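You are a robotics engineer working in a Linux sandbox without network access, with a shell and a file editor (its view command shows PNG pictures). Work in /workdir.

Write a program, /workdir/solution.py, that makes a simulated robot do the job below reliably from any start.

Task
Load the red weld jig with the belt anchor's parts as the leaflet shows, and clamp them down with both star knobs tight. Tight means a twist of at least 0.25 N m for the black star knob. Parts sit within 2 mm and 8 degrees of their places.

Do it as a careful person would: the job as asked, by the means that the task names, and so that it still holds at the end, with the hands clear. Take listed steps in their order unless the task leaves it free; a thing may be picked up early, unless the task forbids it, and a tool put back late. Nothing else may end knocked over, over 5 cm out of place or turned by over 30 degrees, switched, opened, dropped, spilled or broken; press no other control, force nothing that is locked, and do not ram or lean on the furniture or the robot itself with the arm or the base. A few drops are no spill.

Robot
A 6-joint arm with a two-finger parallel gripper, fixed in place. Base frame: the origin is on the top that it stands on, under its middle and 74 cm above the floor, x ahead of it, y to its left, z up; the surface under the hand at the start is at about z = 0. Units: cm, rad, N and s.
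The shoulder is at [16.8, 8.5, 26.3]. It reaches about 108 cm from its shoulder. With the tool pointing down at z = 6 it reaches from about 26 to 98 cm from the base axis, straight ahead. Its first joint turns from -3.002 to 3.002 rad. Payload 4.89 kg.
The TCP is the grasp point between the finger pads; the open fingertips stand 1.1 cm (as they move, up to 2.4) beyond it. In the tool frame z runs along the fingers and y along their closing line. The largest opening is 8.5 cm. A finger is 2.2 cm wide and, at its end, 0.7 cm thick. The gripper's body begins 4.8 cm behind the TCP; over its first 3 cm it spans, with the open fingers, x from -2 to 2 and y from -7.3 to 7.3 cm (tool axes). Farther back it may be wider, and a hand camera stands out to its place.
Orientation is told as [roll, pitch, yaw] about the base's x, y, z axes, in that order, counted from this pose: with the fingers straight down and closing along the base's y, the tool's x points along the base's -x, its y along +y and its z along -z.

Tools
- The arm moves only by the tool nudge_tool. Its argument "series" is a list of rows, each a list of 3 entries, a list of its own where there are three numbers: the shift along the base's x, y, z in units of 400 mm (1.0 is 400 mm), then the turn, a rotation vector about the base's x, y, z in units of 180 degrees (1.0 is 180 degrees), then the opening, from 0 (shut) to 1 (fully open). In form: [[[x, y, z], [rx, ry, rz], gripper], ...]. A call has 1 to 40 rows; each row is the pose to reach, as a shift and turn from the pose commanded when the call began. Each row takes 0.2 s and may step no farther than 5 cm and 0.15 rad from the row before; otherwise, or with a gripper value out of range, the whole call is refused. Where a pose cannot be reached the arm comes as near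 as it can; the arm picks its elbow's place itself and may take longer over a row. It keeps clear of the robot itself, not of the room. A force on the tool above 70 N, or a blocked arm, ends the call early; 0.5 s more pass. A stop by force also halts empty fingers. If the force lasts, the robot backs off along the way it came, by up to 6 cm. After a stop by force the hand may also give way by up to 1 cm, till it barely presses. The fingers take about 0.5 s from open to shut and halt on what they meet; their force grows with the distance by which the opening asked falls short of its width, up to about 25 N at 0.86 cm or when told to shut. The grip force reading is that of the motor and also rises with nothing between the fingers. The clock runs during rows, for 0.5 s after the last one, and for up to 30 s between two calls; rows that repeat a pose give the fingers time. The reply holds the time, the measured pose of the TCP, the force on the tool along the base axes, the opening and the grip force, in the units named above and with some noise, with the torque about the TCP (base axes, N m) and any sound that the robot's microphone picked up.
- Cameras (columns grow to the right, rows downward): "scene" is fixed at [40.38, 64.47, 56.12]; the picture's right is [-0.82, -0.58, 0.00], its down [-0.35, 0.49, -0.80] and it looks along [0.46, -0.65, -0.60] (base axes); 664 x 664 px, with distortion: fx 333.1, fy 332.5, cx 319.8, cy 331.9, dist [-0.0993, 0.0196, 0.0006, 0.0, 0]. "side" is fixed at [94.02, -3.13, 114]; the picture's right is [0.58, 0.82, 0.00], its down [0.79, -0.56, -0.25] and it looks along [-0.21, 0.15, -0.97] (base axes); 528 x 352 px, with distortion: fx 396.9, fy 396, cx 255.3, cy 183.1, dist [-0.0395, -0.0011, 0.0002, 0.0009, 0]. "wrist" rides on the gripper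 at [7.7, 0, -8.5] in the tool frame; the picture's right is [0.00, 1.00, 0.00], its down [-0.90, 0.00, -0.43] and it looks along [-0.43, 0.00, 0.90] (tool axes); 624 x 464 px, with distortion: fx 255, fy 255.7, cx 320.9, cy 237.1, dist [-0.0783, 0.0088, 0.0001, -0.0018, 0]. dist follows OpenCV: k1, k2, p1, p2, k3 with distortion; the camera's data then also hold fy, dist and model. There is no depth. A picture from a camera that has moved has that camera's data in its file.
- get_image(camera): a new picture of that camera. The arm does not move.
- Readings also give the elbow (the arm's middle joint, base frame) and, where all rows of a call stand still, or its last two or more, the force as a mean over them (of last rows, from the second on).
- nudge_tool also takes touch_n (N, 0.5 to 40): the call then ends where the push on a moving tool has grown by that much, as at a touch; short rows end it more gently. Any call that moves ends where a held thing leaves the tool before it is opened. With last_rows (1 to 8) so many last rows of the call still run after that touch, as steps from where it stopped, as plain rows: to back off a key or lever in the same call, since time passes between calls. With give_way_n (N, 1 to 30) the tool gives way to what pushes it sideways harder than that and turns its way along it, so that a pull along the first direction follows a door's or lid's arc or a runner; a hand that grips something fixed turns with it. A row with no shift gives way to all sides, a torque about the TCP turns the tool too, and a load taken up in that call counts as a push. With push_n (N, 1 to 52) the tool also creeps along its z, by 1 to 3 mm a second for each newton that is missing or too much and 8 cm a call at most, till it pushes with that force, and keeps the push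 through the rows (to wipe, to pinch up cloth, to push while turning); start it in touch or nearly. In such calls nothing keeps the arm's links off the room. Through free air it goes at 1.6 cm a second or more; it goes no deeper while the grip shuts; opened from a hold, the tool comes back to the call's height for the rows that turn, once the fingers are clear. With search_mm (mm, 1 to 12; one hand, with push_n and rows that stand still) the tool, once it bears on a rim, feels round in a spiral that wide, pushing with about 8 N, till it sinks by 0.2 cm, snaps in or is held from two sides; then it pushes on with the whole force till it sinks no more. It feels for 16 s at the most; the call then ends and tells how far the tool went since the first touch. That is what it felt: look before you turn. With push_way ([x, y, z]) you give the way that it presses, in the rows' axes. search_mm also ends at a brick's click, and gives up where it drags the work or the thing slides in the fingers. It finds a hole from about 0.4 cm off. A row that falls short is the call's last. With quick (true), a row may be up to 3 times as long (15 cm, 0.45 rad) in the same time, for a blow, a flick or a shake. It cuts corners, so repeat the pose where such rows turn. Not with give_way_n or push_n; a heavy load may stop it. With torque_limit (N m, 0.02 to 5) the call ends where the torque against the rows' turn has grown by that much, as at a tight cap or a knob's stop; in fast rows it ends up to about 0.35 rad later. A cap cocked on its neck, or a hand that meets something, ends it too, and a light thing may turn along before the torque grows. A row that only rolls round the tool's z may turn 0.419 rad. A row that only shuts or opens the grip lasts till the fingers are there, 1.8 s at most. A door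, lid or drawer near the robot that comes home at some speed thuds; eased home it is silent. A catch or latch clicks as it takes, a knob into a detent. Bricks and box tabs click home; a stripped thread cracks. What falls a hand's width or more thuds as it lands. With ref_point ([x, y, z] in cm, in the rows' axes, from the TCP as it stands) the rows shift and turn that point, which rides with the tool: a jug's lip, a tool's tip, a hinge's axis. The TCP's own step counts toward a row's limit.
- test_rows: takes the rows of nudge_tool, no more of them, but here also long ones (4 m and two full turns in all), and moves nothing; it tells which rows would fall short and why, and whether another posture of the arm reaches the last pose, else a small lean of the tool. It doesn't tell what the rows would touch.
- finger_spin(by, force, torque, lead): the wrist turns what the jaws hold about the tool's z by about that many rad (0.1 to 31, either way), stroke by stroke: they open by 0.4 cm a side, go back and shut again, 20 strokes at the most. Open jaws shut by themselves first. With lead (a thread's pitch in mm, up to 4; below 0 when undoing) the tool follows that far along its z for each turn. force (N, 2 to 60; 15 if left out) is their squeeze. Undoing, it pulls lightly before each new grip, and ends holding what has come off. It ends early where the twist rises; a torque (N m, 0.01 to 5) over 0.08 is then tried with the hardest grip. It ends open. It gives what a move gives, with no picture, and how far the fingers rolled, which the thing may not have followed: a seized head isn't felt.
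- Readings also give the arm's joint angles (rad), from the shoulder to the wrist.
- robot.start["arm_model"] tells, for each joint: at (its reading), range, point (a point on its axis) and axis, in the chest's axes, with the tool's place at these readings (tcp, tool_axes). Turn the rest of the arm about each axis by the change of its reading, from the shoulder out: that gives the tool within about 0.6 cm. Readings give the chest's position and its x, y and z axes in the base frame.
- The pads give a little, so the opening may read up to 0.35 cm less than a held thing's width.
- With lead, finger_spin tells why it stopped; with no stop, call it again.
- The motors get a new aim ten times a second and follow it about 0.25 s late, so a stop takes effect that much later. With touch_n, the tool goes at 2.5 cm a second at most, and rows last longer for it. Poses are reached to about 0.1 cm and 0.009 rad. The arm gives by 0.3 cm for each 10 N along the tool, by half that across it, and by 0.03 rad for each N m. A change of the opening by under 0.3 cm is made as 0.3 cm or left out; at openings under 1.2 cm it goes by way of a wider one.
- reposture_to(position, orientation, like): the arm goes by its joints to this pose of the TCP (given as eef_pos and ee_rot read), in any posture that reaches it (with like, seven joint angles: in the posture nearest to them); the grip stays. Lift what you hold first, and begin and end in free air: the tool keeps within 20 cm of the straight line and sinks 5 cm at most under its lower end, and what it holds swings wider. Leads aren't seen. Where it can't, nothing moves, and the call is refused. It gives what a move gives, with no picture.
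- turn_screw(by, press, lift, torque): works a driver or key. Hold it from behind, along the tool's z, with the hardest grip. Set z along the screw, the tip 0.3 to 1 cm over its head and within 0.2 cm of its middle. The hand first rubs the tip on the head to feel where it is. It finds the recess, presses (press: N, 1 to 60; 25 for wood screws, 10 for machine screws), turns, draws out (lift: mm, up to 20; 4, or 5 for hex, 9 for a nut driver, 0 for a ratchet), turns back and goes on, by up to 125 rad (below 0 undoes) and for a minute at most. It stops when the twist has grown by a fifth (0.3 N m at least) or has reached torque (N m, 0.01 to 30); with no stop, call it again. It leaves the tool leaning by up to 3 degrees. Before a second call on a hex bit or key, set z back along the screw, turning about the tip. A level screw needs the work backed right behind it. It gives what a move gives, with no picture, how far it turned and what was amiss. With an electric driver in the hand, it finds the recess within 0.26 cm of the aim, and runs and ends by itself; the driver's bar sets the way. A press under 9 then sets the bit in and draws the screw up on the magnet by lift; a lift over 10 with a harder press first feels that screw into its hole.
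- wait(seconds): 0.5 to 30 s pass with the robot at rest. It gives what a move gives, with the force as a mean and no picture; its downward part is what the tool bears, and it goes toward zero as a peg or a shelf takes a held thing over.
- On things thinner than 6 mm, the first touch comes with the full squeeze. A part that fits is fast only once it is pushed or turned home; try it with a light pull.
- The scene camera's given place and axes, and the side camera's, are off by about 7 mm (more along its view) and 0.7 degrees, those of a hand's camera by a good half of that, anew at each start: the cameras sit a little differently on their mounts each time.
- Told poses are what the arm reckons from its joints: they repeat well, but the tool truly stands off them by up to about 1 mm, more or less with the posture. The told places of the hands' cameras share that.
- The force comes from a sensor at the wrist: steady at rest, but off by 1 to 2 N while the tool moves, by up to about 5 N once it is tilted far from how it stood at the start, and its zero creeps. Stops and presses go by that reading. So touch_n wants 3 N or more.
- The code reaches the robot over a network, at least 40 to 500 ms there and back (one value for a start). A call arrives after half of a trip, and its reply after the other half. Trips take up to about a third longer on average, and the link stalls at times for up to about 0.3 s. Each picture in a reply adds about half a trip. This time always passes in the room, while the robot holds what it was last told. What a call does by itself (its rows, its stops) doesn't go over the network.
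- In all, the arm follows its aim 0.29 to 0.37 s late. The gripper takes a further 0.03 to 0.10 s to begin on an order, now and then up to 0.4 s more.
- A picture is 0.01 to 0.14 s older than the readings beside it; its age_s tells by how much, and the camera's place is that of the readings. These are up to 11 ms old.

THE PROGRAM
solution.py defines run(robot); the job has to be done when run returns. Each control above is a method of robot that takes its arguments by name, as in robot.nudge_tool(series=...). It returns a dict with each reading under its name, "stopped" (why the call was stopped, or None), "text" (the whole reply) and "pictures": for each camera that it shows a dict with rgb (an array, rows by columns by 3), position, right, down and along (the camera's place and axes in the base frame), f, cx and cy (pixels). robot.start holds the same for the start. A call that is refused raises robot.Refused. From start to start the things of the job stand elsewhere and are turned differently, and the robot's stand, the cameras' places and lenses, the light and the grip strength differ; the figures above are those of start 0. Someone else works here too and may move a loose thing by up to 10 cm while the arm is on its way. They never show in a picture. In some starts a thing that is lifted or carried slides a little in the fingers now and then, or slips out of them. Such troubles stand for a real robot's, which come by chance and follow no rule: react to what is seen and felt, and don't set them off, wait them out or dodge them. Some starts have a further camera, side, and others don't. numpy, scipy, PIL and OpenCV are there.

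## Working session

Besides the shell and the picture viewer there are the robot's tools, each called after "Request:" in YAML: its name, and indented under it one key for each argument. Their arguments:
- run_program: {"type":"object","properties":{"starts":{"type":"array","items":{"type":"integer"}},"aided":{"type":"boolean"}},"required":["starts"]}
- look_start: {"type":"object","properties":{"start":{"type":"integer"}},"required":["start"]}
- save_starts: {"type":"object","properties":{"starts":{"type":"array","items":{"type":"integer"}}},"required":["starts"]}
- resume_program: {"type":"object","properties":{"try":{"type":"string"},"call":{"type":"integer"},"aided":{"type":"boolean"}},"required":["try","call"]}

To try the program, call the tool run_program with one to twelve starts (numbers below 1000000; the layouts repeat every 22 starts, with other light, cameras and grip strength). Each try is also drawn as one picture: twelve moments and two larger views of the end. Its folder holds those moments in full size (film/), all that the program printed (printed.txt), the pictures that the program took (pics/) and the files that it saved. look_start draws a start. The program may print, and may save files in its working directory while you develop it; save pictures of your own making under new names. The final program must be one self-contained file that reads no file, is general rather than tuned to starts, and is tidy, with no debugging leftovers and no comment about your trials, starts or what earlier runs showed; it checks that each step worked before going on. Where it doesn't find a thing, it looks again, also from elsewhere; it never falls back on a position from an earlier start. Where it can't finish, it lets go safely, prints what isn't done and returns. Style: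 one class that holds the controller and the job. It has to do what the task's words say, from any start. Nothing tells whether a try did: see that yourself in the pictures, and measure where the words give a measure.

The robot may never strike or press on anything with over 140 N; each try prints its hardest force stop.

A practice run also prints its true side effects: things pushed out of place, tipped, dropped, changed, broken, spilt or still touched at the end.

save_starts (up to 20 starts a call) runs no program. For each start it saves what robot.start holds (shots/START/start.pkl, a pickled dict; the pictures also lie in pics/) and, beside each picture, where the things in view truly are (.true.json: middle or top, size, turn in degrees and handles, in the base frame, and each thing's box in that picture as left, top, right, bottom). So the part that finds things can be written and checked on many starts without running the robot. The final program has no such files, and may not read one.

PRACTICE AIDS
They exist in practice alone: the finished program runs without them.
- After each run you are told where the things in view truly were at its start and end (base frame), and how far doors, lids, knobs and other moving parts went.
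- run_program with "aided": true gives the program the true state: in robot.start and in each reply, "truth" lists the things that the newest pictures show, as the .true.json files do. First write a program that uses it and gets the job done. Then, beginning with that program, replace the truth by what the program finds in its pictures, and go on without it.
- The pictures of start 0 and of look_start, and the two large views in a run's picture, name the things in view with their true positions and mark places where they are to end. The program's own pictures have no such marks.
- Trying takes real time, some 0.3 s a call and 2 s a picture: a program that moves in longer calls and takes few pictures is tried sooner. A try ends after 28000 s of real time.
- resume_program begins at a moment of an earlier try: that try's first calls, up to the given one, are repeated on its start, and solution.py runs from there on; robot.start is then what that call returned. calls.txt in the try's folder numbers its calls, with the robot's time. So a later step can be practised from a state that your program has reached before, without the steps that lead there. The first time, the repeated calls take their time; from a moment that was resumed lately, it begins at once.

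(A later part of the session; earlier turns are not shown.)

```bash
cd /workdir; cat dev/src/30_arm.py dev/src/50_plan.py
```

```text
# ----------------------------------------------------------------------------------------------
# The arm and the hand
# ----------------------------------------------------------------------------------------------

SHOULDER = np.array([6.0, 0.0, 26.3])
UPPER_ARM, FOREARM, WRIST_LINK, WRIST_OFFSET, HAND_LENGTH = 42.5, 39.2, 9.97, 13.4, 24.2
JOINT_LOW = np.array([-2.9, -1.6, 0.14, -1.1, 0.45, -2.98])
JOINT_HIGH = np.array([2.9, 1.9, 2.78, 4.7, 2.7, 2.98])
POINT_DOWN = np.diag([-1.0, 1.0, -1.0, 1.0])
FULL_GAP = 8.5


def arm_axes(turn):
    return np.array([np.cos(turn), np.sin(turn), 0]), np.array([-np.sin(turn), np.cos(turn), 0])


def arm_chain(joints):
    """The elbow, the forearm's end and the wrist's centre (in the arm's plane), and the tool."""
    out, left = arm_axes(joints[0])
    slope = joints[1] + joints[2]
    droop = slope - joints[3]
    link = np.cos(droop) * out - np.sin(droop) * UP
    elbow = SHOULDER + UPPER_ARM * (np.sin(joints[1]) * out + np.cos(joints[1]) * UP)
    end = elbow + FOREARM * (np.sin(slope) * out + np.cos(slope) * UP)
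    wrist = end + WRIST_OFFSET * left + WRIST_LINK * link
    z = np.cos(joints[4]) * left - np.sin(joints[4]) * (np.cos(droop) * UP + np.sin(droop) * out)
    x = -link * np.cos(joints[5]) - np.cross(z, link) * np.sin(joints[5])
    tool = np.eye(4)
    tool[:3] = np.column_stack([x, np.cross(z, x), z, wrist + HAND_LENGTH * z])
    return elbow, end, wrist, tool


def joints_for(tool, limited=True):
    """The joint angles for a pose of the tool, or None if it is out of reach."""
    x, z = tool[:3, 0], tool[:3, 2]
    wrist = tool[:3, 3] - HAND_LENGTH * z - SHOULDER
    radius = np.hypot(wrist[0], wrist[1])
    if limited and radius < WRIST_OFFSET + 4:
        return None
    turn = np.arctan2(wrist[1], wrist[0]) - np.arcsin(min(WRIST_OFFSET / radius, 1))
    out, left = arm_axes(turn)
    droop = np.arctan2(-z @ out, -z[2])
    link = np.cos(droop) * out - np.sin(droop) * UP
    ahead, height = (wrist - WRIST_LINK * link) @ out, wrist[2] - WRIST_LINK * link[2]
    bend = (ahead ** 2 + height ** 2 - UPPER_ARM ** 2 - FOREARM ** 2) / (2 * UPPER_ARM * FOREARM)
    elbow = np.arccos(np.clip(bend, -1, 1))
    lift = np.arctan2(ahead, height) - np.arctan2(FOREARM * np.sin(elbow),
                                                  UPPER_ARM + FOREARM * np.cos(elbow))
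    joints = np.array([turn, lift, elbow, lift + elbow - droop, np.arccos(np.clip(z @ left, -1, 1)),
                       np.arctan2(link @ tool[:3, 1], -link @ x)])
    if limited and not ((joints > JOINT_LOW) & (joints < JOINT_HIGH)).all():
        return None
    return joints


def arm_spheres(joints):
    """Centres and radii of spheres that cover the arm from the shoulder to the flange."""
    elbow, end, wrist, tool = arm_chain(joints)
    left, z = arm_axes(joints[0])[1], tool[:3, 2]
    corner = end + WRIST_OFFSET * left
    links = [(SHOULDER + 13.8 * left, elbow + 13.8 * left, 5.2, 12), (elbow + 15 * left, elbow, 6.0, 4),
             (elbow, end, 4.1, 12), (end - left, corner, 4.2, 5),
             (corner + 0.25 * (corner - wrist), wrist, 4.2, 4), (wrist - 2.5 * z, wrist + 10 * z, 4.2, 6)]
    return (np.vstack([np.linspace(a, b, count) for a, b, _, count in links]),
            np.concatenate([np.full(count, radius) for _, _, radius, count in links]))


def fingertip(gap):
    """How far the fingertips stand beyond the TCP at this opening."""
    return np.sqrt(5.75 ** 2 - (gap / 2 - 0.55) ** 2) - 3.35


@lru_cache(maxsize=None)
def hand_shape(gap):
    """The gripper and its camera in the tool's frame; the first two solids are the pads."""
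    y, tip = gap / 2, fingertip(gap)
    swing = 0.8 * (1 - gap / FULL_GAP) - 0.13
    knuckle_y, knuckle_z = 3.06 + 3.18 * np.cos(swing), -8.35 + 3.18 * np.sin(swing)
    links = [
        (1.1, [(y, tip), (y + 0.7, tip), (y + 0.7, tip - 3.75), (y, tip - 3.75)]),
        (0.75, [(y + 0.7, tip - 0.6), (y + 1.3, tip - 1.3), (y + 1.45, tip - 3.9), (y + 0.7, tip - 3.9)]),
        (1.35, [(y + 0.2, tip - 3.8), (y + 1.5, tip - 3.8), (y + 3.1, tip - 4.6), (y + 3.1, tip - 5.6),
                (y + 0.2, tip - 5.0)]),
        (1.95, [(y + 0.15, tip - 4.3), (y + 1.35, tip - 4.3), (2.2, -8), (0.6, -7.5)]),
        (1.35, [(y + 2, tip - 4.7), (y + 3.1, tip - 4.7), (knuckle_y + 0.8, knuckle_z),
                (knuckle_y, knuckle_z - 0.8), (3, -9)])]
    solids = [bar([(s * a, b) for a, b in profile], -half, half) for half, profile in links for s in SIDES]
    solids += [box(-3.4, 3.4, -4, 4, -14, -6.4), box(3.4, 10, -2.4, 2.4, -12.5, -7)]
    return shape(solids, step=0.6)
# ----------------------------------------------------------------------------------------------
# Planning moves and grips
# ----------------------------------------------------------------------------------------------

LEANS = sorted({s * lean for lean in (0, 0.15, 0.3, 0.42, 0.54, 0.66, 0.78, 0.9, 1.02) for s in SIDES})
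DETOUR = 2.0
STAND_OFF = 9.0
HOVER = 11.0


def obstacle(body, place):
    """A body at its place, ready for distance tests."""
    points = apply(place, np.vstack([body.points, body.corners]))
    return Record(points=points, planes=body.planes @ inv(place), low=points.min(0), high=points.max(0))


def clearance(one, others, enough):
    """The distance of one obstacle from the others, or enough if it is more."""
    least = enough
    for other in others:
        if (other.low - enough < one.high).all() and (one.low - enough < other.high).all():
            for a, b in ((one, other), (other, one)):
                near = a.points[((a.points > b.low - enough) & (a.points < b.high + enough)).all(1)]
                if len(near):
                    least = min(least, distance(b.planes, near).min())
    return least


def hand_at(tool, gap):
    return obstacle(hand_shape(round(gap, 1)), tool)


def ball_distance(thing, centres):
    """The distance of each point from a convex obstacle."""
    planes = thing.planes[0]
    sides = centres @ planes[:, :3].T + planes[:, 3]
    lengths = sides.max(1)
    beside = (distance(thing.planes, centres - lengths[:, None] * planes[sides.argmax(1), :3]) > 0.01) & (lengths < 8)
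    lengths[beside] = cdist(centres[beside], thing.points).min(1, initial=np.inf)
    return lengths


def arm_is_clear(tool, room):
    """Whether the arm reaches the pose with room to spare from the furniture and from itself."""
    joints = joints_for(tool)
    if joints is None:
        return False
    centres, radii = arm_spheres(joints)
    if (centres[:, 2] - radii).min() < 5.0:
        return False
    if any((ball_distance(thing, centres) - radii).min() < 1.0 for thing in room.furniture):
        return False
    if (distance(room.stand.planes, centres[-15:]) - radii[-15:]).min() < 2.0:
        return False
    hand = apply(tool, hand_shape(FULL_GAP).corners)
    return (cdist(hand, centres[:28]) - radii[:28]).min() > 1.5


def is_free(tool, gap, room, things, held=None, margin=1.2):
    """Whether arm, hand and held part keep the margin from everything at this pose."""
    if not arm_is_clear(tool, room):
        return False
    movers = [hand_at(tool, gap)] + ([obstacle(SHAPES[held.kind], tool @ held.hold)] if held else [])
    return all(mover.low[2] > margin and clearance(mover, room.fixed + things, margin) >= margin
               for mover in movers)


def straight(start, goal, step=3.0):
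    """Poses along a straight line; the last is the goal."""
    turn, shift = rotation_vector(goal @ inv(start)), (goal - start)[:3, 3]
    count = int(max(norm(shift) / step, norm(turn) / 0.1)) + 1
    return [shifted(twist([0, 0, 0, *turn * share]) @ shifted(start, -start[:3, 3]), start[:3, 3] + shift * share)
            for share in np.arange(1, count + 1) / count]


def swing(start, goal):
    """Poses along an even motion of all joints; the last is the goal."""
    first, last = joints_for(start, False), joints_for(goal, False)
    fine = [arm_chain(joints)[3] for joints in np.linspace(first, last, 17)]
    count = int(16 * max(max(norm((a - b)[:3, 3]) / 4.2, norm(rotation_vector(a @ inv(b))) / 0.135)
                         for a, b in zip(fine, fine[1:]))) + 1
    return [arm_chain(joints)[3] for joints in np.linspace(first, last, count + 1)[1:-1]] + [goal]


def raised(tool, height, outward=0.0):
    out = unit(tool[:3, 3] * [1, 1, 0] - SHOULDER * [1, 1, 0])
    return shifted(tool, UP * max(height - tool[2, 3], 0) + outward * out)


def straight_wrist(tool):
    """The tool's pose with the arm as it is, but without the wrist's sideways bend."""
    joints = joints_for(tool, False)
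    return arm_chain([*joints[:4], np.pi / 2, joints[5]])[3]


def route(start, goal, gap, room, things, held):
    """A free way between two poses, or None."""
    def at_an_end(tool):
        return any(norm((tool - end)[:3, 3]) < 1 and norm(rotation_vector(tool @ inv(end))) < 0.1 for end in (start, goal))

    sidesteps = ((0, 0), (8, 0), (0, 8), (-8, 0), (0, -8), (8, 8), (8, -8), (-8, 8))
    for margin, height, (leave, arrive), bent in product((1.5, 0.7), (0, 17, 24, 32, 42), sidesteps, (True, False)):
        first, last = raised(start, height, leave), raised(goal, height, arrive)
        if joints_for(last) is None or (height and joints_for(first) is None):
            continue
        stops = [first, last] if bent else [first, straight_wrist(first), straight_wrist(last), last]
        path = [*straight(start, first), *(tool for leg in zip(stops, stops[1:]) for tool in swing(*leg)),
                *straight(last, goal)]
        if all(at_an_end(tool) or is_free(tool, gap, room, things, held, margin) for tool in path):
            return path
    return None


@lru_cache(maxsize=None)
def leaning_pad(width, depth, lean):
    """The tool's pose that centres the pads' lowest depth over the origin, their lowest edge at z = 0."""
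    tool = tilt(0, lean) @ POINT_DOWN
    x, back = np.meshgrid(np.linspace(-1.1, 1.1, 23), np.linspace(0, 3, 31))
    pad = apply(tool, np.column_stack([x.ravel(), 0 * x.ravel(), fingertip(width) - back.ravel()]))
    lowest = pad[:, 2].min()
    return shifted(tool, [-pad[pad[:, 2] < lowest + depth, 0].mean(), 0, -lowest])


def grips(kind, place):
    """The ways to take a part where it lies, the likeliest first."""
    top = apply(place, SHAPES[kind].corners)[:, 2].max()
    upright = place[2, 2] > 0.9
    options = []
    for faces in PINCHES[kind]:
        if abs(place[2, :3] @ faces.line) > 0.1:
            continue
        depths = faces.depths if upright else sorted({min(depth, top - 0.2) for depth in (0.8, 1.1, 1.5, 2.2)})[::-1]
        slides = {s * slide for slide in (faces.slides if upright else (0, 0.5, 1, 1.6, 2.5)) for s in SIDES}
        skews = [skew for skew in np.arange(-5, 6) * 0.2 if abs(skew) < faces.skew + 0.01]
        for (rank, depth), slide, lean, skew in product(enumerate(depths), sorted(slides), LEANS, skews):
            cost = faces.cost + 0.1 * rank + 0.3 * bool(slide) + 0.2 * abs(slide) + 2 * abs(lean) + 0.3 * bool(lean)
            options.append((cost + DETOUR * bool(skew) + 1.5 * abs(skew), faces, depth, slide, lean, skew))
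    for cost, faces, depth, slide, lean, skew in sorted(options, key=lambda option: option[0]):
        line = place[:3, :3] @ faces.line
        middle = apply(place, faces.middle) + slide * np.cross(UP, line)
        for flip in (0, np.pi):
            frame = pose(*middle[:2], max(top - depth, 0.2), np.arctan2(-line[0], line[1]) + flip)
            hold, squared = (inv(frame @ pose(yaw=yaw) @ leaning_pad(faces.width, depth, lean)) @ place
                             for yaw in (skew, 0))
            yield Record(kind=kind, hold=hold, squared=squared, width=faces.width, skew=skew, cost=cost)


def contact_area(grip):
    """How much of the less covered pad lies on the part."""
    x, back = np.meshgrid(np.linspace(-1.05, 1.05, 15), np.linspace(0.07, 3, 21))
    pads = [np.column_stack([x.ravel(), np.full(x.size, s * (grip.width / 2 - 0.1)), fingertip(grip.width) - back.ravel()])
            for s in SIDES]
    return 0.022 * min((distance(SHAPES[grip.kind].planes, apply(inv(grip.squared), pad)) < 0).sum() for pad in pads)


def way_down(grip, place):
    """How the tool stands as it sets the part down at the origin, if toppled then nearer to upright."""
    left = turns_to_right(grip.kind, place)
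    best = Record(tool=grounded(grip.kind, place) @ inv(grip.squared), cost=30.0 * (left > 0), rights=False)
    area = contact_area(grip) if left else 1
    down, line = -place[2, :3], grip.squared[1, :3]
    for goal, count in rests(grip.kind):
        angle = np.arccos(np.clip(goal @ down, -1, 1))
        if count < left and abs(goal @ line) < 0.1 and angle < 2.45 and area > 0.25:
            turned = place @ twist([0, 0, 0, *unit(np.cross(goal, down)) * min(angle, 1.7)])
            tool = grounded(grip.kind, turned) @ inv(grip.squared)
            corners = apply(tool, hand_shape(round(grip.width, 1)).corners)
            fall = max(0.15 - corners[:, 2].min(), 0.7 - corners[32:, 2].min(), 0)
            lean = np.arccos(np.clip(-tool[2, 2], -1, 1))
            cost = 3 * count + 6 * fall + 2 * lean + 3 * max(lean - 0.8, 0) + 1.5 / area
            if fall < 1.2 and lean < 0.96 and cost < best.cost:
                best = Record(tool=shifted(tool, UP * fall), cost=cost, rights=True)
    return best if area > 0.25 else None


def way_out(grip, part, room, things):
    """How the hand best comes to a part on the bench and leaves with it: opening, direction, cost."""
    tool = part.place @ inv(grip.hold)
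    if not arm_is_clear(tool, room):
        return None
    near, body = room.fixed + things, SHAPES[part.kind]
    itself = obstacle(body, part.place)
    shut = clearance(hand_at(tool, grip.width), near, 0.8)
    span = grip.width / np.cos(grip.skew) + 2.2 * np.tan(abs(grip.skew))
    if part.kind in ("nut", "knob"):
        span = min(span, 2 * norm(body.corners[:, :2], axis=1).max())
    for play in (1.8, 1.3, 0.9):
        gap = min(span + play, FULL_GAP)
        hand = hand_at(tool, gap)
        if shut < 0.15 or hand.low[2] < 0.1 or clearance(hand, near, 0.2) < 0.15 or clearance(hand, [itself], 0.3) < 0.25:
            continue
        for way in (-tool[:3, 2], UP):
            if not is_free(shifted(tool, way * STAND_OFF), gap, room, things):
                continue
            steps = [way * length for length in (0, 1, 2, 3, 4.5, 6.5)]
            hands = min(clearance(hand_at(shifted(tool, step), gap), near, 0.8) for step in steps)
            load = min(clearance(obstacle(body, shifted(part.place, step)), near, 0.3) for step in steps)
            if hands >= 0.15 and load >= min(0.3, clearance(itself, near, 0.3) - 0.02):
                return Record(gap=gap, way=way, cost=1.8 - play + 2 * (0.8 - min(shut, hands)))
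    return None


def way_in(grip, target, room, things):
    """How the held part best goes to its place in the jig: its pose there, the opening to let go with, cost."""
    repeats = REPEATS[grip.kind]
    places = [target @ pose(yaw=2 * np.pi * k / repeats) for k in range(repeats)]
    tools = [place @ inv(grip.hold) for place in places]
    if grip.skew or (grip.kind == "knob" and tools[0][2, 2] > -0.99):
        return None
    best = None
    for place, tool in sorted(zip(places, tools), key=lambda each: abs(joints_for(each[1], False)[5])):
        turn = 0.05 * abs(joints_for(tool, False)[5])
        if (best and turn >= best.cost) or not all(
                arm_is_clear(shifted(tool, UP * rise), room) for rise in (0, HOVER - place[2, 3])):
            continue
        for play in (1.2, 0.7):
            gap, spare = min(grip.width + play, FULL_GAP), 0.5
            for rise, opening in ((0, gap), (0, grip.width), (1, gap), (2.5, gap), (4.5, gap)):
                if spare > 0.12:
                    spare = clearance(hand_at(shifted(tool, UP * rise), opening), room.fixed + things, spare)
            cost = 0.5 * (1.2 - play) + 2 * (0.5 - spare) + turn
            if spare > 0.12 and (best is None or cost < best.cost):
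                best = Record(place=place, gap=gap, cost=cost)
    return best


def choose_grip(part, target, room, things):
    """The best grip for a part; one that cannot go straight into the jig costs a detour."""
    best, left, downs = None, turns_to_right(part.kind, part.place), {}
    for grip in grips(part.kind, part.place):
        if best and grip.cost + 3 * left >= best.cost - 0.2:
            break
        if grip.squared.tobytes() not in downs:
            downs[grip.squared.tobytes()] = way_down(grip, part.place)
        grip.down = downs[grip.squared.tobytes()]
        if not grip.down or (best and grip.cost + grip.down.cost >= best.cost):
            continue
        grip.lift = way_out(grip, part, room, things)
        if grip.lift:
            entry = None if left or target is None else way_in(grip, target, room, things)
            grip.direct = entry is not None
            grip.cost += grip.lift.cost + (entry.cost if entry else DETOUR * (not grip.skew) + grip.down.cost)
            if best is None or grip.cost < best.cost:
                best = grip
    return best


def make_room(jig=None, leaflet=None):
    """The things that stay where they are, as far as they are known."""
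    stand, furniture = obstacle(STAND, np.eye(4)), [obstacle(POLE, np.eye(4))]
    furniture += [obstacle(body, place) for body, place in ((PEGBOARD, jig), (EASEL, leaflet)) if place is not None]
    return Record(stand=stand, furniture=furniture,
                  fixed=[stand, *furniture] + ([] if jig is None else [obstacle(JIG, jig)]))


def descent(kind, place):
    """The part's poses in the jig's frame from above down to its seat, in short steps where it may touch."""
    steps, height, seat = [], HOVER, place[2, 3] - 0.12
    while height > seat:
        aside = 0.12 if kind == "bracket" and height > 5.5 else 0.0
        steps.append(shifted(place, [0, aside, height - place[2, 3]]))
        wary = height < seat + 0.7 or any(-0.6 < height - entry < 0.65 for entry in ENTRIES[kind])
        height -= 0.15 if wary else 0.45
    return [*steps, shifted(place, -0.12 * UP)]


def parking_spots(grip, origin, jig, room, things):
    """Tool poses that set the held part down on a free spot in easy reach, the best first."""
    size = norm(apply(grip.down.tool @ grip.hold, SHAPES[grip.kind].corners)[:, :2], axis=1).max()
    rim = np.vstack([thing.points[::3] for thing in things + room.fixed])[:, :2]
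    spots = apply(jig, [(x, y, 0) for x in range(-46, 47, 2) for y in range(-16, 21, 2)])
    spare = cdist(spots[:, :2], rim).min(1) - size
    radius = norm(spots[:, :2] - SHOULDER[:2], axis=1)
    costs = (0.5 * np.maximum(6 - spare, 0) + 0.1 * np.maximum(abs(radius - 58) - 18, 0)
             + 0.02 * norm((spots - origin)[:, :2], axis=1))
    gap = min(grip.lift.gap + 1, FULL_GAP)
    for k in np.argsort(costs):
        if spare[k] > 1.0 and 32 < radius[k] < 86:
            for turn in (0, 0.5, -0.5, 1.0, -1.0, 1.6, -1.6, 2.3, -2.3, 3.1):
                tool = pose(*spots[k], turn) @ grip.down.tool
                if (arm_is_clear(tool, room) and is_free(shifted(tool, UP * STAND_OFF), FULL_GAP, room, things)
                        and clearance(obstacle(SHAPES[grip.kind], tool @ grip.hold), room.fixed, 1.0) >= 1.0
                        and all(clearance(hand_at(shifted(tool, UP * rise), gap), room.fixed + things, 1.0) >= 1.0
                                for rise in (0, 3, 6))):
                    yield tool


def settled(kind, place):
    """The pose in which a part that is let go like this comes to rest on the bench."""
    down, count = max(rests(kind), key=lambda rest: -rest[0] @ place[2, :3])
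    axis = np.cross(place[:3, :3] @ down, -UP)
    level = twist([0, 0, 0, *unit(axis) * np.arcsin(min(norm(axis), 1))]) @ place
    middle = apply(place, SHAPES[kind].corners).mean(0)
    return pose(*middle[:2]) @ grounded(kind, level if count else pose(yaw=yaw_of(level)))


def choose_parking(grip, origin, target, jig, room, things):
    """The tool's pose that sets the held part down where the next grip gets it on, or None."""
    spots = list(islice(parking_spots(grip, origin, jig, room, things), 10))
    for tool in spots:
        place = settled(grip.kind, tool @ grip.hold)
        again = choose_grip(Record(kind=grip.kind, place=place), target, room, things)
        if again and (again.direct or again.down.rights or target is None):
            return tool
    return spots[0] if spots else None
```

```bash
cd /workdir; cat dev/src/60_job.py
```

```text
# ----------------------------------------------------------------------------------------------
# The controller and the job
# ----------------------------------------------------------------------------------------------

SURVEY = ((-36, 8), (-30, -10), (0, -10), (30, -10), (36, 8), (0, 8))
OUTSKIRTS = ((-48, -12), (-45, 22), (-25, 12), (0, -20), (25, 12), (45, 22), (48, -12), (-32, 36), (32, 36))
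TOUCH = 8.0
TRIES = 12
THREAD, PITCH, TIGHT = 0.77, 0.125, 0.5
WIGGLES = ((0, 0), (0, -0.1), (0, 0.1), (0, -0.2), (0, 0.2), (-0.15, 0), (0.15, 0))


class Trouble(Exception):
    """A step did not work."""


class Slip(Trouble):
    """The part has left the fingers."""


class JigLoader:
    """Finds the parts with the hand's camera and loads them into the jig one by one."""

    def __init__(self, robot):
        self.robot = robot
        self.reading = robot.start
        self.told_mount = inv(self.tool) @ camera_pose(robot.start["pictures"]["wrist"])
        self.mount = self.told_mount
        self.gap = FULL_GAP
        self.jig = self.leaflet = self.tint = self.held = None
        self.room = make_room()
        self.loose, self.loaded = [], []

    # Moving

    @property
    def tool(self):
        frame = pose(*self.reading["eef_pos"])
        frame[:3, :3] = Rotation.from_euler("xyz", self.reading["ee_rot"]).as_matrix()
        return frame @ POINT_DOWN

    def things(self, but=None):
        return [obstacle(SHAPES[part.kind], part.place) for part in self.loose + self.loaded if part is not but]

    def follow(self, path, aim=None, **guard):
        """Runs the tool through the poses; tells whether it came to the last one.

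        aim is the pose that was last commanded, needed where a contact holds the tool off it.
        """
        opening = 0.0 if self.held else self.gap / FULL_GAP
        for first in range(0, len(path), 40):
            stretch = path[first:first + 40]
            start = self.tool if aim is None else [aim, *path][first]
            rows = [[((step - start)[:3, 3] / 40).tolist(), (rotation_vector(step @ inv(start)) / np.pi).tolist(),
                     opening] for step in stretch]
            self.reading = self.robot.nudge_tool(series=rows, **guard)
            if self.held and (self.reading["finger_gap"] < 0.1 or "left the tool" in str(self.reading["stopped"])):
                raise Slip(f"the {self.held.kind} slipped from the fingers")
            if self.reading["stopped"] or norm((self.tool - stretch[-1])[:3, 3]) > 0.5:
                return False
        return True

    def move(self, path):
        if not self.follow([*path, path[-1]]):
            raise Trouble("the arm stopped on its way")

    def set_gap(self, gap):
        self.gap = gap
        self.follow([self.tool])

    def travel(self, goal, gap=None):
        """Goes to a pose by a free way."""
        widest = self.held.width if self.held else max(self.gap, gap or 0)
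        path = route(self.tool, goal, widest, self.room, self.things(), self.held)
        if path is None:
            raise Trouble("there is no free way")
        self.gap = gap or self.gap
        self.move(path)

    # Looking

    def fixtures(self):
        return [(JIG, self.jig), (EASEL, self.leaflet), (STAND, np.eye(4))]

    def look(self):
        picture = self.robot.get_image(camera="wrist")["pictures"]["wrist"]
        tool = camera_pose(picture) @ inv(self.told_mount)
        view = make_view(picture, tool, self.mount, self.reading["finger_gap"])
        if self.leaflet is not None:
            read_bench(view, self.tint, self.jig, self.fixtures())
        return view

    def look_at(self, point, span, yaws=np.arange(12) * np.pi / 6, leans=(0.1, -0.1, 0.3, -0.3, 0.5, -0.5, 0.7, -0.7)):
        """A view of the point from this far, or None if the arm can't get one."""
        now, options = joints_for(self.tool, False), []
        blockers = [thing.planes for thing in (self.room.stand, *self.room.furniture)]
        for yaw, (rank, lean) in product(yaws, enumerate(leans)):
            tool = pose(yaw=yaw) @ tilt(0, lean) @ POINT_DOWN
            tool = shifted(tool, point - apply(tool @ self.mount, span * unit(np.array([0, -0.2, 1]))))
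            options.append((0.15 * abs(joints_for(tool, False) - now).sum() + 0.25 * rank, tool))
        things = self.things()
        for _, tool in sorted(options, key=lambda option: option[0]):
            eye = (tool @ self.mount)[:3, 3]
            if (is_free(tool, FULL_GAP, self.room, things, margin=2.0)
                    and not any(hidden(planes, point[None] + UP, eye)[0] for planes in blockers)):
                self.travel(tool, FULL_GAP)
                return self.look()
        return None

    def find_bench(self):
        """Finds the jig and the leaflet from high up."""
        self.travel(raised(self.tool, 45, 6), FULL_GAP)
        for turn in (0, -0.3, 0.3, -0.7, 0.6, -1.1):
            self.travel(pose(*SHOULDER[:2], 0, turn) @ pose(54, -8, 56) @ tilt(0, 0.3) @ POINT_DOWN)
            overview = self.look()
            self.tint = wood_tint(overview)
            self.jig = find_jig(overview, self.tint)
            self.leaflet = None if self.jig is None else find_leaflet([overview], self.jig, self.tint)
            if self.leaflet is not None:
                self.room = make_room(self.jig, self.leaflet)
                return overview
        raise Trouble("the jig and its leaflet are not in sight")

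    def survey(self):
        """Fits the camera's mount to views of the jig from all sides, and finds the parts."""
        views = [self.find_bench()]
        yaws = sorted(yaw_of(self.jig) + np.arange(4) * np.pi / 2,
                      key=lambda yaw: joints_for(pose(*self.jig[:2, 3], 18, yaw) @ POINT_DOWN, False)[5])
        middle = apply(self.jig, [0, -1, 2])
        views += filter(None, (self.look_at(middle, 27, (yaw, yaw - 0.3, yaw + 0.3), (0, 0.2, -0.2)) for yaw in yaws))
        self.fit_mount(views)
        bench = list(filter(None, (self.look_at(apply(self.jig, [*spot, 0]), 38) for spot in SURVEY)))
        self.fit_mount(views + bench)
        for view in bench:
            read_bench(view, self.tint, self.jig, self.fixtures())
        self.loose = find_parts(bench, self.missing(), [], toppled=False)

    def fit_mount(self, views):
        self.mount, self.jig, support = calibrate(views, self.mount, self.jig)
        if support < 0.4:
            raise Trouble("the views of the jig do not agree")
        for view in views:
            view.camera = view.tool @ self.mount
        self.leaflet = fit_resting(views, LEAFLET, self.leaflet, (10, 7, 5, 4, 3, 2, 2), spread=(2, 2, 0.1))[0]
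        self.room = make_room(self.jig, self.leaflet)

    def missing(self):
        """The kinds of the parts whose places are not known."""
        kinds = [kind for kind, _ in PLAN]
        for part in self.loose + self.loaded + [self.held] * bool(self.held):
            kinds.remove(part.kind)
        return kinds

    def forget(self, part):
        self.loose = [other for other in self.loose if other is not part]

    def drop_gone(self, view):
        """Forgets the parts that the view no longer shows in their places, and returns them."""
        gone = [part for part in self.loose
                if is_gone(view, part, [other for other in self.loose if other is not part])]
        for part in gone:
            self.forget(part)
        return gone

    def search(self, kind, around=None):
        """Looks over the bench, first round a point, till a missing part of this kind shows."""
        spots = [apply(self.jig, [*spot, 0]) for spot in SURVEY + OUTSKIRTS]
        if around is not None:
            spots = [around * [1, 1, 0], *sorted(spots, key=lambda spot: norm(spot - around))]
        count = self.missing().count(kind)
        for spot in spots:
            if not count or self.missing().count(kind) < count:
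                return
            first = self.look_at(spot, 30)
            if first:
                across = yaw_of(self.tool @ POINT_DOWN) + np.linspace(1.5, 2 * np.pi - 1.5, 7)
                views = [first, *filter(None, [self.look_at(spot, 30, across)])]
                for view in views:
                    self.drop_gone(view)
                self.loose += find_parts(views, self.missing(), self.loose, toppled=True)

    def seek_again(self, parts):
        """Forgets where these parts were and seeks them anew; the step at hand has to begin again."""
        for part in parts:
            self.forget(part)
        for part in parts:
            self.search(part.kind, part.place[:3, 3])
        return False

    # Taking and setting down

    def plan_pick(self, kind, target):
        """The part of this kind that is best to take, else a neighbour that is in the way, with its grip."""
        if not any(part.kind == kind for part in self.loose):
            self.search(kind)
        parts = [part for part in self.loose if part.kind == kind]
        if not parts:
            raise Trouble(f"no {kind} is in sight")
        plans = [(part, choose_grip(part, target, self.room, self.things(but=part))) for part in parts]
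        if any(grip for _, grip in plans):
            return min((plan for plan in plans if plan[1]), key=lambda plan: plan[1].cost)
        outline_of = [obstacle(SHAPES[part.kind], part.place) for part in parts]
        gaps = [(clearance(obstacle(SHAPES[other.kind], other.place), outline_of, 7), other)
                for other in self.loose if other.kind != kind]
        for gap, other in sorted(gaps, key=lambda each: each[0]):
            grip = gap < 7 and choose_grip(other, None, self.room, self.things(but=other))
            if grip:
                return other, grip
        raise Trouble(f"the {kind} cannot be gripped")

    def pick(self, part, grip):
        """Takes a part up from the bench; tells whether it is in the hand."""
        self.travel(shifted(part.place @ inv(grip.hold), grip.lift.way * STAND_OFF), max(grip.lift.gap, 3.0))
        view = self.look()
        others = [other for other in self.loose if other is not part]
        seen = examine([view], [covered_by(view, others)], part.kind, part.place)
        if seen is None or seen.merit < SURE_MERIT:
            return self.seek_again([part])
        part.place = seen.place
        gone = [other for other in others if is_gone(view, other, [each for each in self.loose if each is not other])]
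        grip.lift = way_out(grip, part, self.room, self.things(but=part))
        if gone or grip.lift is None:
            return self.seek_again(gone)
        tool, way, self.gap = part.place @ inv(grip.hold), grip.lift.way, grip.lift.gap
        above = shifted(tool, way * STAND_OFF)
        self.move([*straight(self.tool, above), *straight(above, shifted(tool, way * 5))])
        if self.follow([*straight(self.tool, tool, 0.4), tool], touch_n=TOUCH):
            self.set_gap(0.0)
            self.follow([self.tool] * 2)
            if max(grip.width - 0.45, 0.1) < self.reading["finger_gap"] < grip.width + 0.3:
                self.held, self.loose, grip.hold, grip.skew = grip, others, grip.squared, 0.0
                self.move([*straight(self.tool, shifted(tool, way), 0.4), *straight(shifted(tool, way), above, 2)])
                return True
            self.set_gap(grip.lift.gap)
        self.move(straight(self.tool, above, 1.5))
        return self.seek_again([part] + [other for other in others if norm((other.place - tool)[:2, 3]) < 14])

    def let_go(self, gap):
        """Opens the fingers a little and draws the hand back."""
        self.held = None
        self.set_gap(gap)
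        start = self.tool
        clear = shifted(start, UP * 2)
        self.move([*straight(start, clear, 0.7), *straight(clear, shifted(start, UP * STAND_OFF), 2.5)])

    def park(self, target=None):
        """Sets the held part down on a free spot in easy reach, to take it anew."""
        grip = self.held
        tool = choose_parking(grip, self.tool[:3, 3], target, self.jig, self.room, self.things())
        if tool is None:
            raise Trouble("there is no free spot on the bench")
        self.travel(shifted(tool, UP * STAND_OFF))
        self.move(straight(self.tool, shifted(tool, UP * 4)))
        self.follow([*straight(self.tool, shifted(tool, UP * 0.8), 0.4),
                     *straight(shifted(tool, UP * 0.8), shifted(tool, -UP * 0.05), 0.15)], touch_n=5)
        self.let_go(min(grip.lift.gap + 1, FULL_GAP))
        self.search(grip.kind, (tool @ grip.hold)[:3, 3])

    def recover(self):
        """Clears the hand after a slip and seeks the part where it fell."""
        kind, gap, below = self.held.kind, self.reading["finger_gap"], self.tool[:3, 3]
        self.let_go(min(gap + 0.8, FULL_GAP) * (gap > 0.1))
        self.search(kind, below)

    # Loading

    def sight_jig(self, view):
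        """The jig's place as this view shows it, so that the arm's own errors cancel."""
        covers = [(SHAPES[part.kind], part.place) for part in self.loaded]
        if self.held:
            covers.append((SHAPES[self.held.kind], view.tool @ self.held.hold))
        relative = inv(view.camera) @ self.jig
        x, support = fit_edges([view], JIG, lambda x: [relative @ pose(*x)], (0.1, 0.1, 0.05, 0.003),
                               (3, 2, 2, 1.5), covers)
        return self.jig @ pose(*x) if support > 0.4 and norm(x[:3]) < 0.4 else self.jig

    def lower(self, path):
        """Follows a path down to its end; where the part catches, yields to the pin or tries a little aside."""
        aside, level = np.zeros(3), np.inf
        self.follow(path, touch_n=TOUCH)
        while self.tool[2, 3] > path[-1][2, 3] + 0.37:
            rest = [step for step in path if step[2, 3] < self.tool[2, 3]]
            here = shifted(rest[0], UP * (self.tool - rest[0])[2, 3])
            if here[2, 3] < level - 0.2:
                level, yielded, wiggles = here[2, 3], (self.tool - here)[:3, 3], list(WIGGLES)
            if not wiggles:
                return False
            aim, aside = shifted(here, aside), yielded + self.jig[:3, :2] @ wiggles.pop(0)
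            steps = [shifted(step, aside) for step in [*(shifted(here, UP * rise) for rise in (0.3, 0.3, 0.15, 0)), *rest]]
            self.follow([shifted(aim, UP * 0.2), *steps], aim, touch_n=TOUCH)
        return True

    def insert(self, target):
        """Lowers the held part onto its pins; tells whether it came to its seat."""
        grip = self.held
        for _ in range(3):
            entry = way_in(grip, self.jig @ target, self.room, self.things())
            if entry is None:
                return False
            local = inv(self.jig) @ entry.place
            self.travel(shifted(entry.place, UP * (HOVER - local[2, 3])) @ inv(grip.hold))
            view = self.look()
            before = self.tool @ grip.hold
            grip.hold, support = fit_hold(view, self.mount, grip)
            if support < 0.3:
                return False
            if not same_place(grip.kind, before, self.tool @ grip.hold, 0.4):
                continue
            jig = self.sight_jig(view)
            path = [jig @ step @ inv(grip.hold) for step in descent(grip.kind, local)]
            self.move(straight(self.tool, path[0]))
            if self.screw_down(path) if grip.kind == "knob" else self.lower(path):
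                self.let_go(entry.gap)
                self.loaded.append(Record(kind=grip.kind, place=self.jig @ local))
                if not self.check_seat(self.loaded[-1]):
                    raise Trouble(f"the {grip.kind} is not in its seat")
                return True
            self.move(straight(self.tool, shifted(self.tool, UP * (path[0] - self.tool)[2, 3]), 1.0))
        return False

    def is_seated(self, part, view):
        """Whether the view shows the part in its place in the jig."""
        jig = self.sight_jig(view)
        covers = [(JIG, jig), *((SHAPES[other.kind], other.place) for other in self.loaded if other is not part)]
        error, support = fit_seat(view, part.kind, jig @ inv(self.jig) @ part.place, covers)
        return support > 0.45 and norm(error[:3]) < 0.2 and (abs(error[3]) < 0.12 or part.kind in ("knob", "tube"))

    def check_seat(self, part):
        """Looks at a part that has just been loaded, from other sides too if it does not show at once."""
        if self.is_seated(part, self.look()):
            return True
        for yaw in np.arange(4) * np.pi / 2:
            view = self.look_at(part.place[:3, 3], 22, yaw_of(self.jig) + yaw + np.array([0, 0.4, -0.4]))
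            if view and self.is_seated(part, view):
                return True
        return False

    def screw_down(self, path):
        """Sets the held knob on its stud and turns it tight; tells whether it found the stud."""
        if self.follow(path, touch_n=5) or abs((self.tool - path[-1])[2, 3] - 0.12 - THREAD) > 0.35:
            return False
        self.held, rolled = None, 0.0
        while rolled < 2 * THREAD / PITCH * 2 * np.pi:
            self.reading = self.robot.finger_spin(by=25, lead=10 * PITCH, torque=TIGHT)
            rolled += max(abs(self.reading["fingers rolled"]), 3)
            if "rose to the torque" in self.reading["text"]:
                return True
        raise Trouble("the knob does not come tight")

    def load(self, kind, target):
        for _ in range(TRIES):
            try:
                part, grip = self.plan_pick(kind, self.jig @ target)
                if self.pick(part, grip):
                    if grip.direct and self.insert(target):
                        return
                    self.park(self.jig @ target if grip.kind == kind else None)
            except Slip:
                self.recover()
        raise Trouble(f"the {kind} does not go in")

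    def work(self):
        self.survey()
        for kind, target in PLAN:
            self.load(kind, target)


def run(robot):
    JigLoader(robot).work()
```

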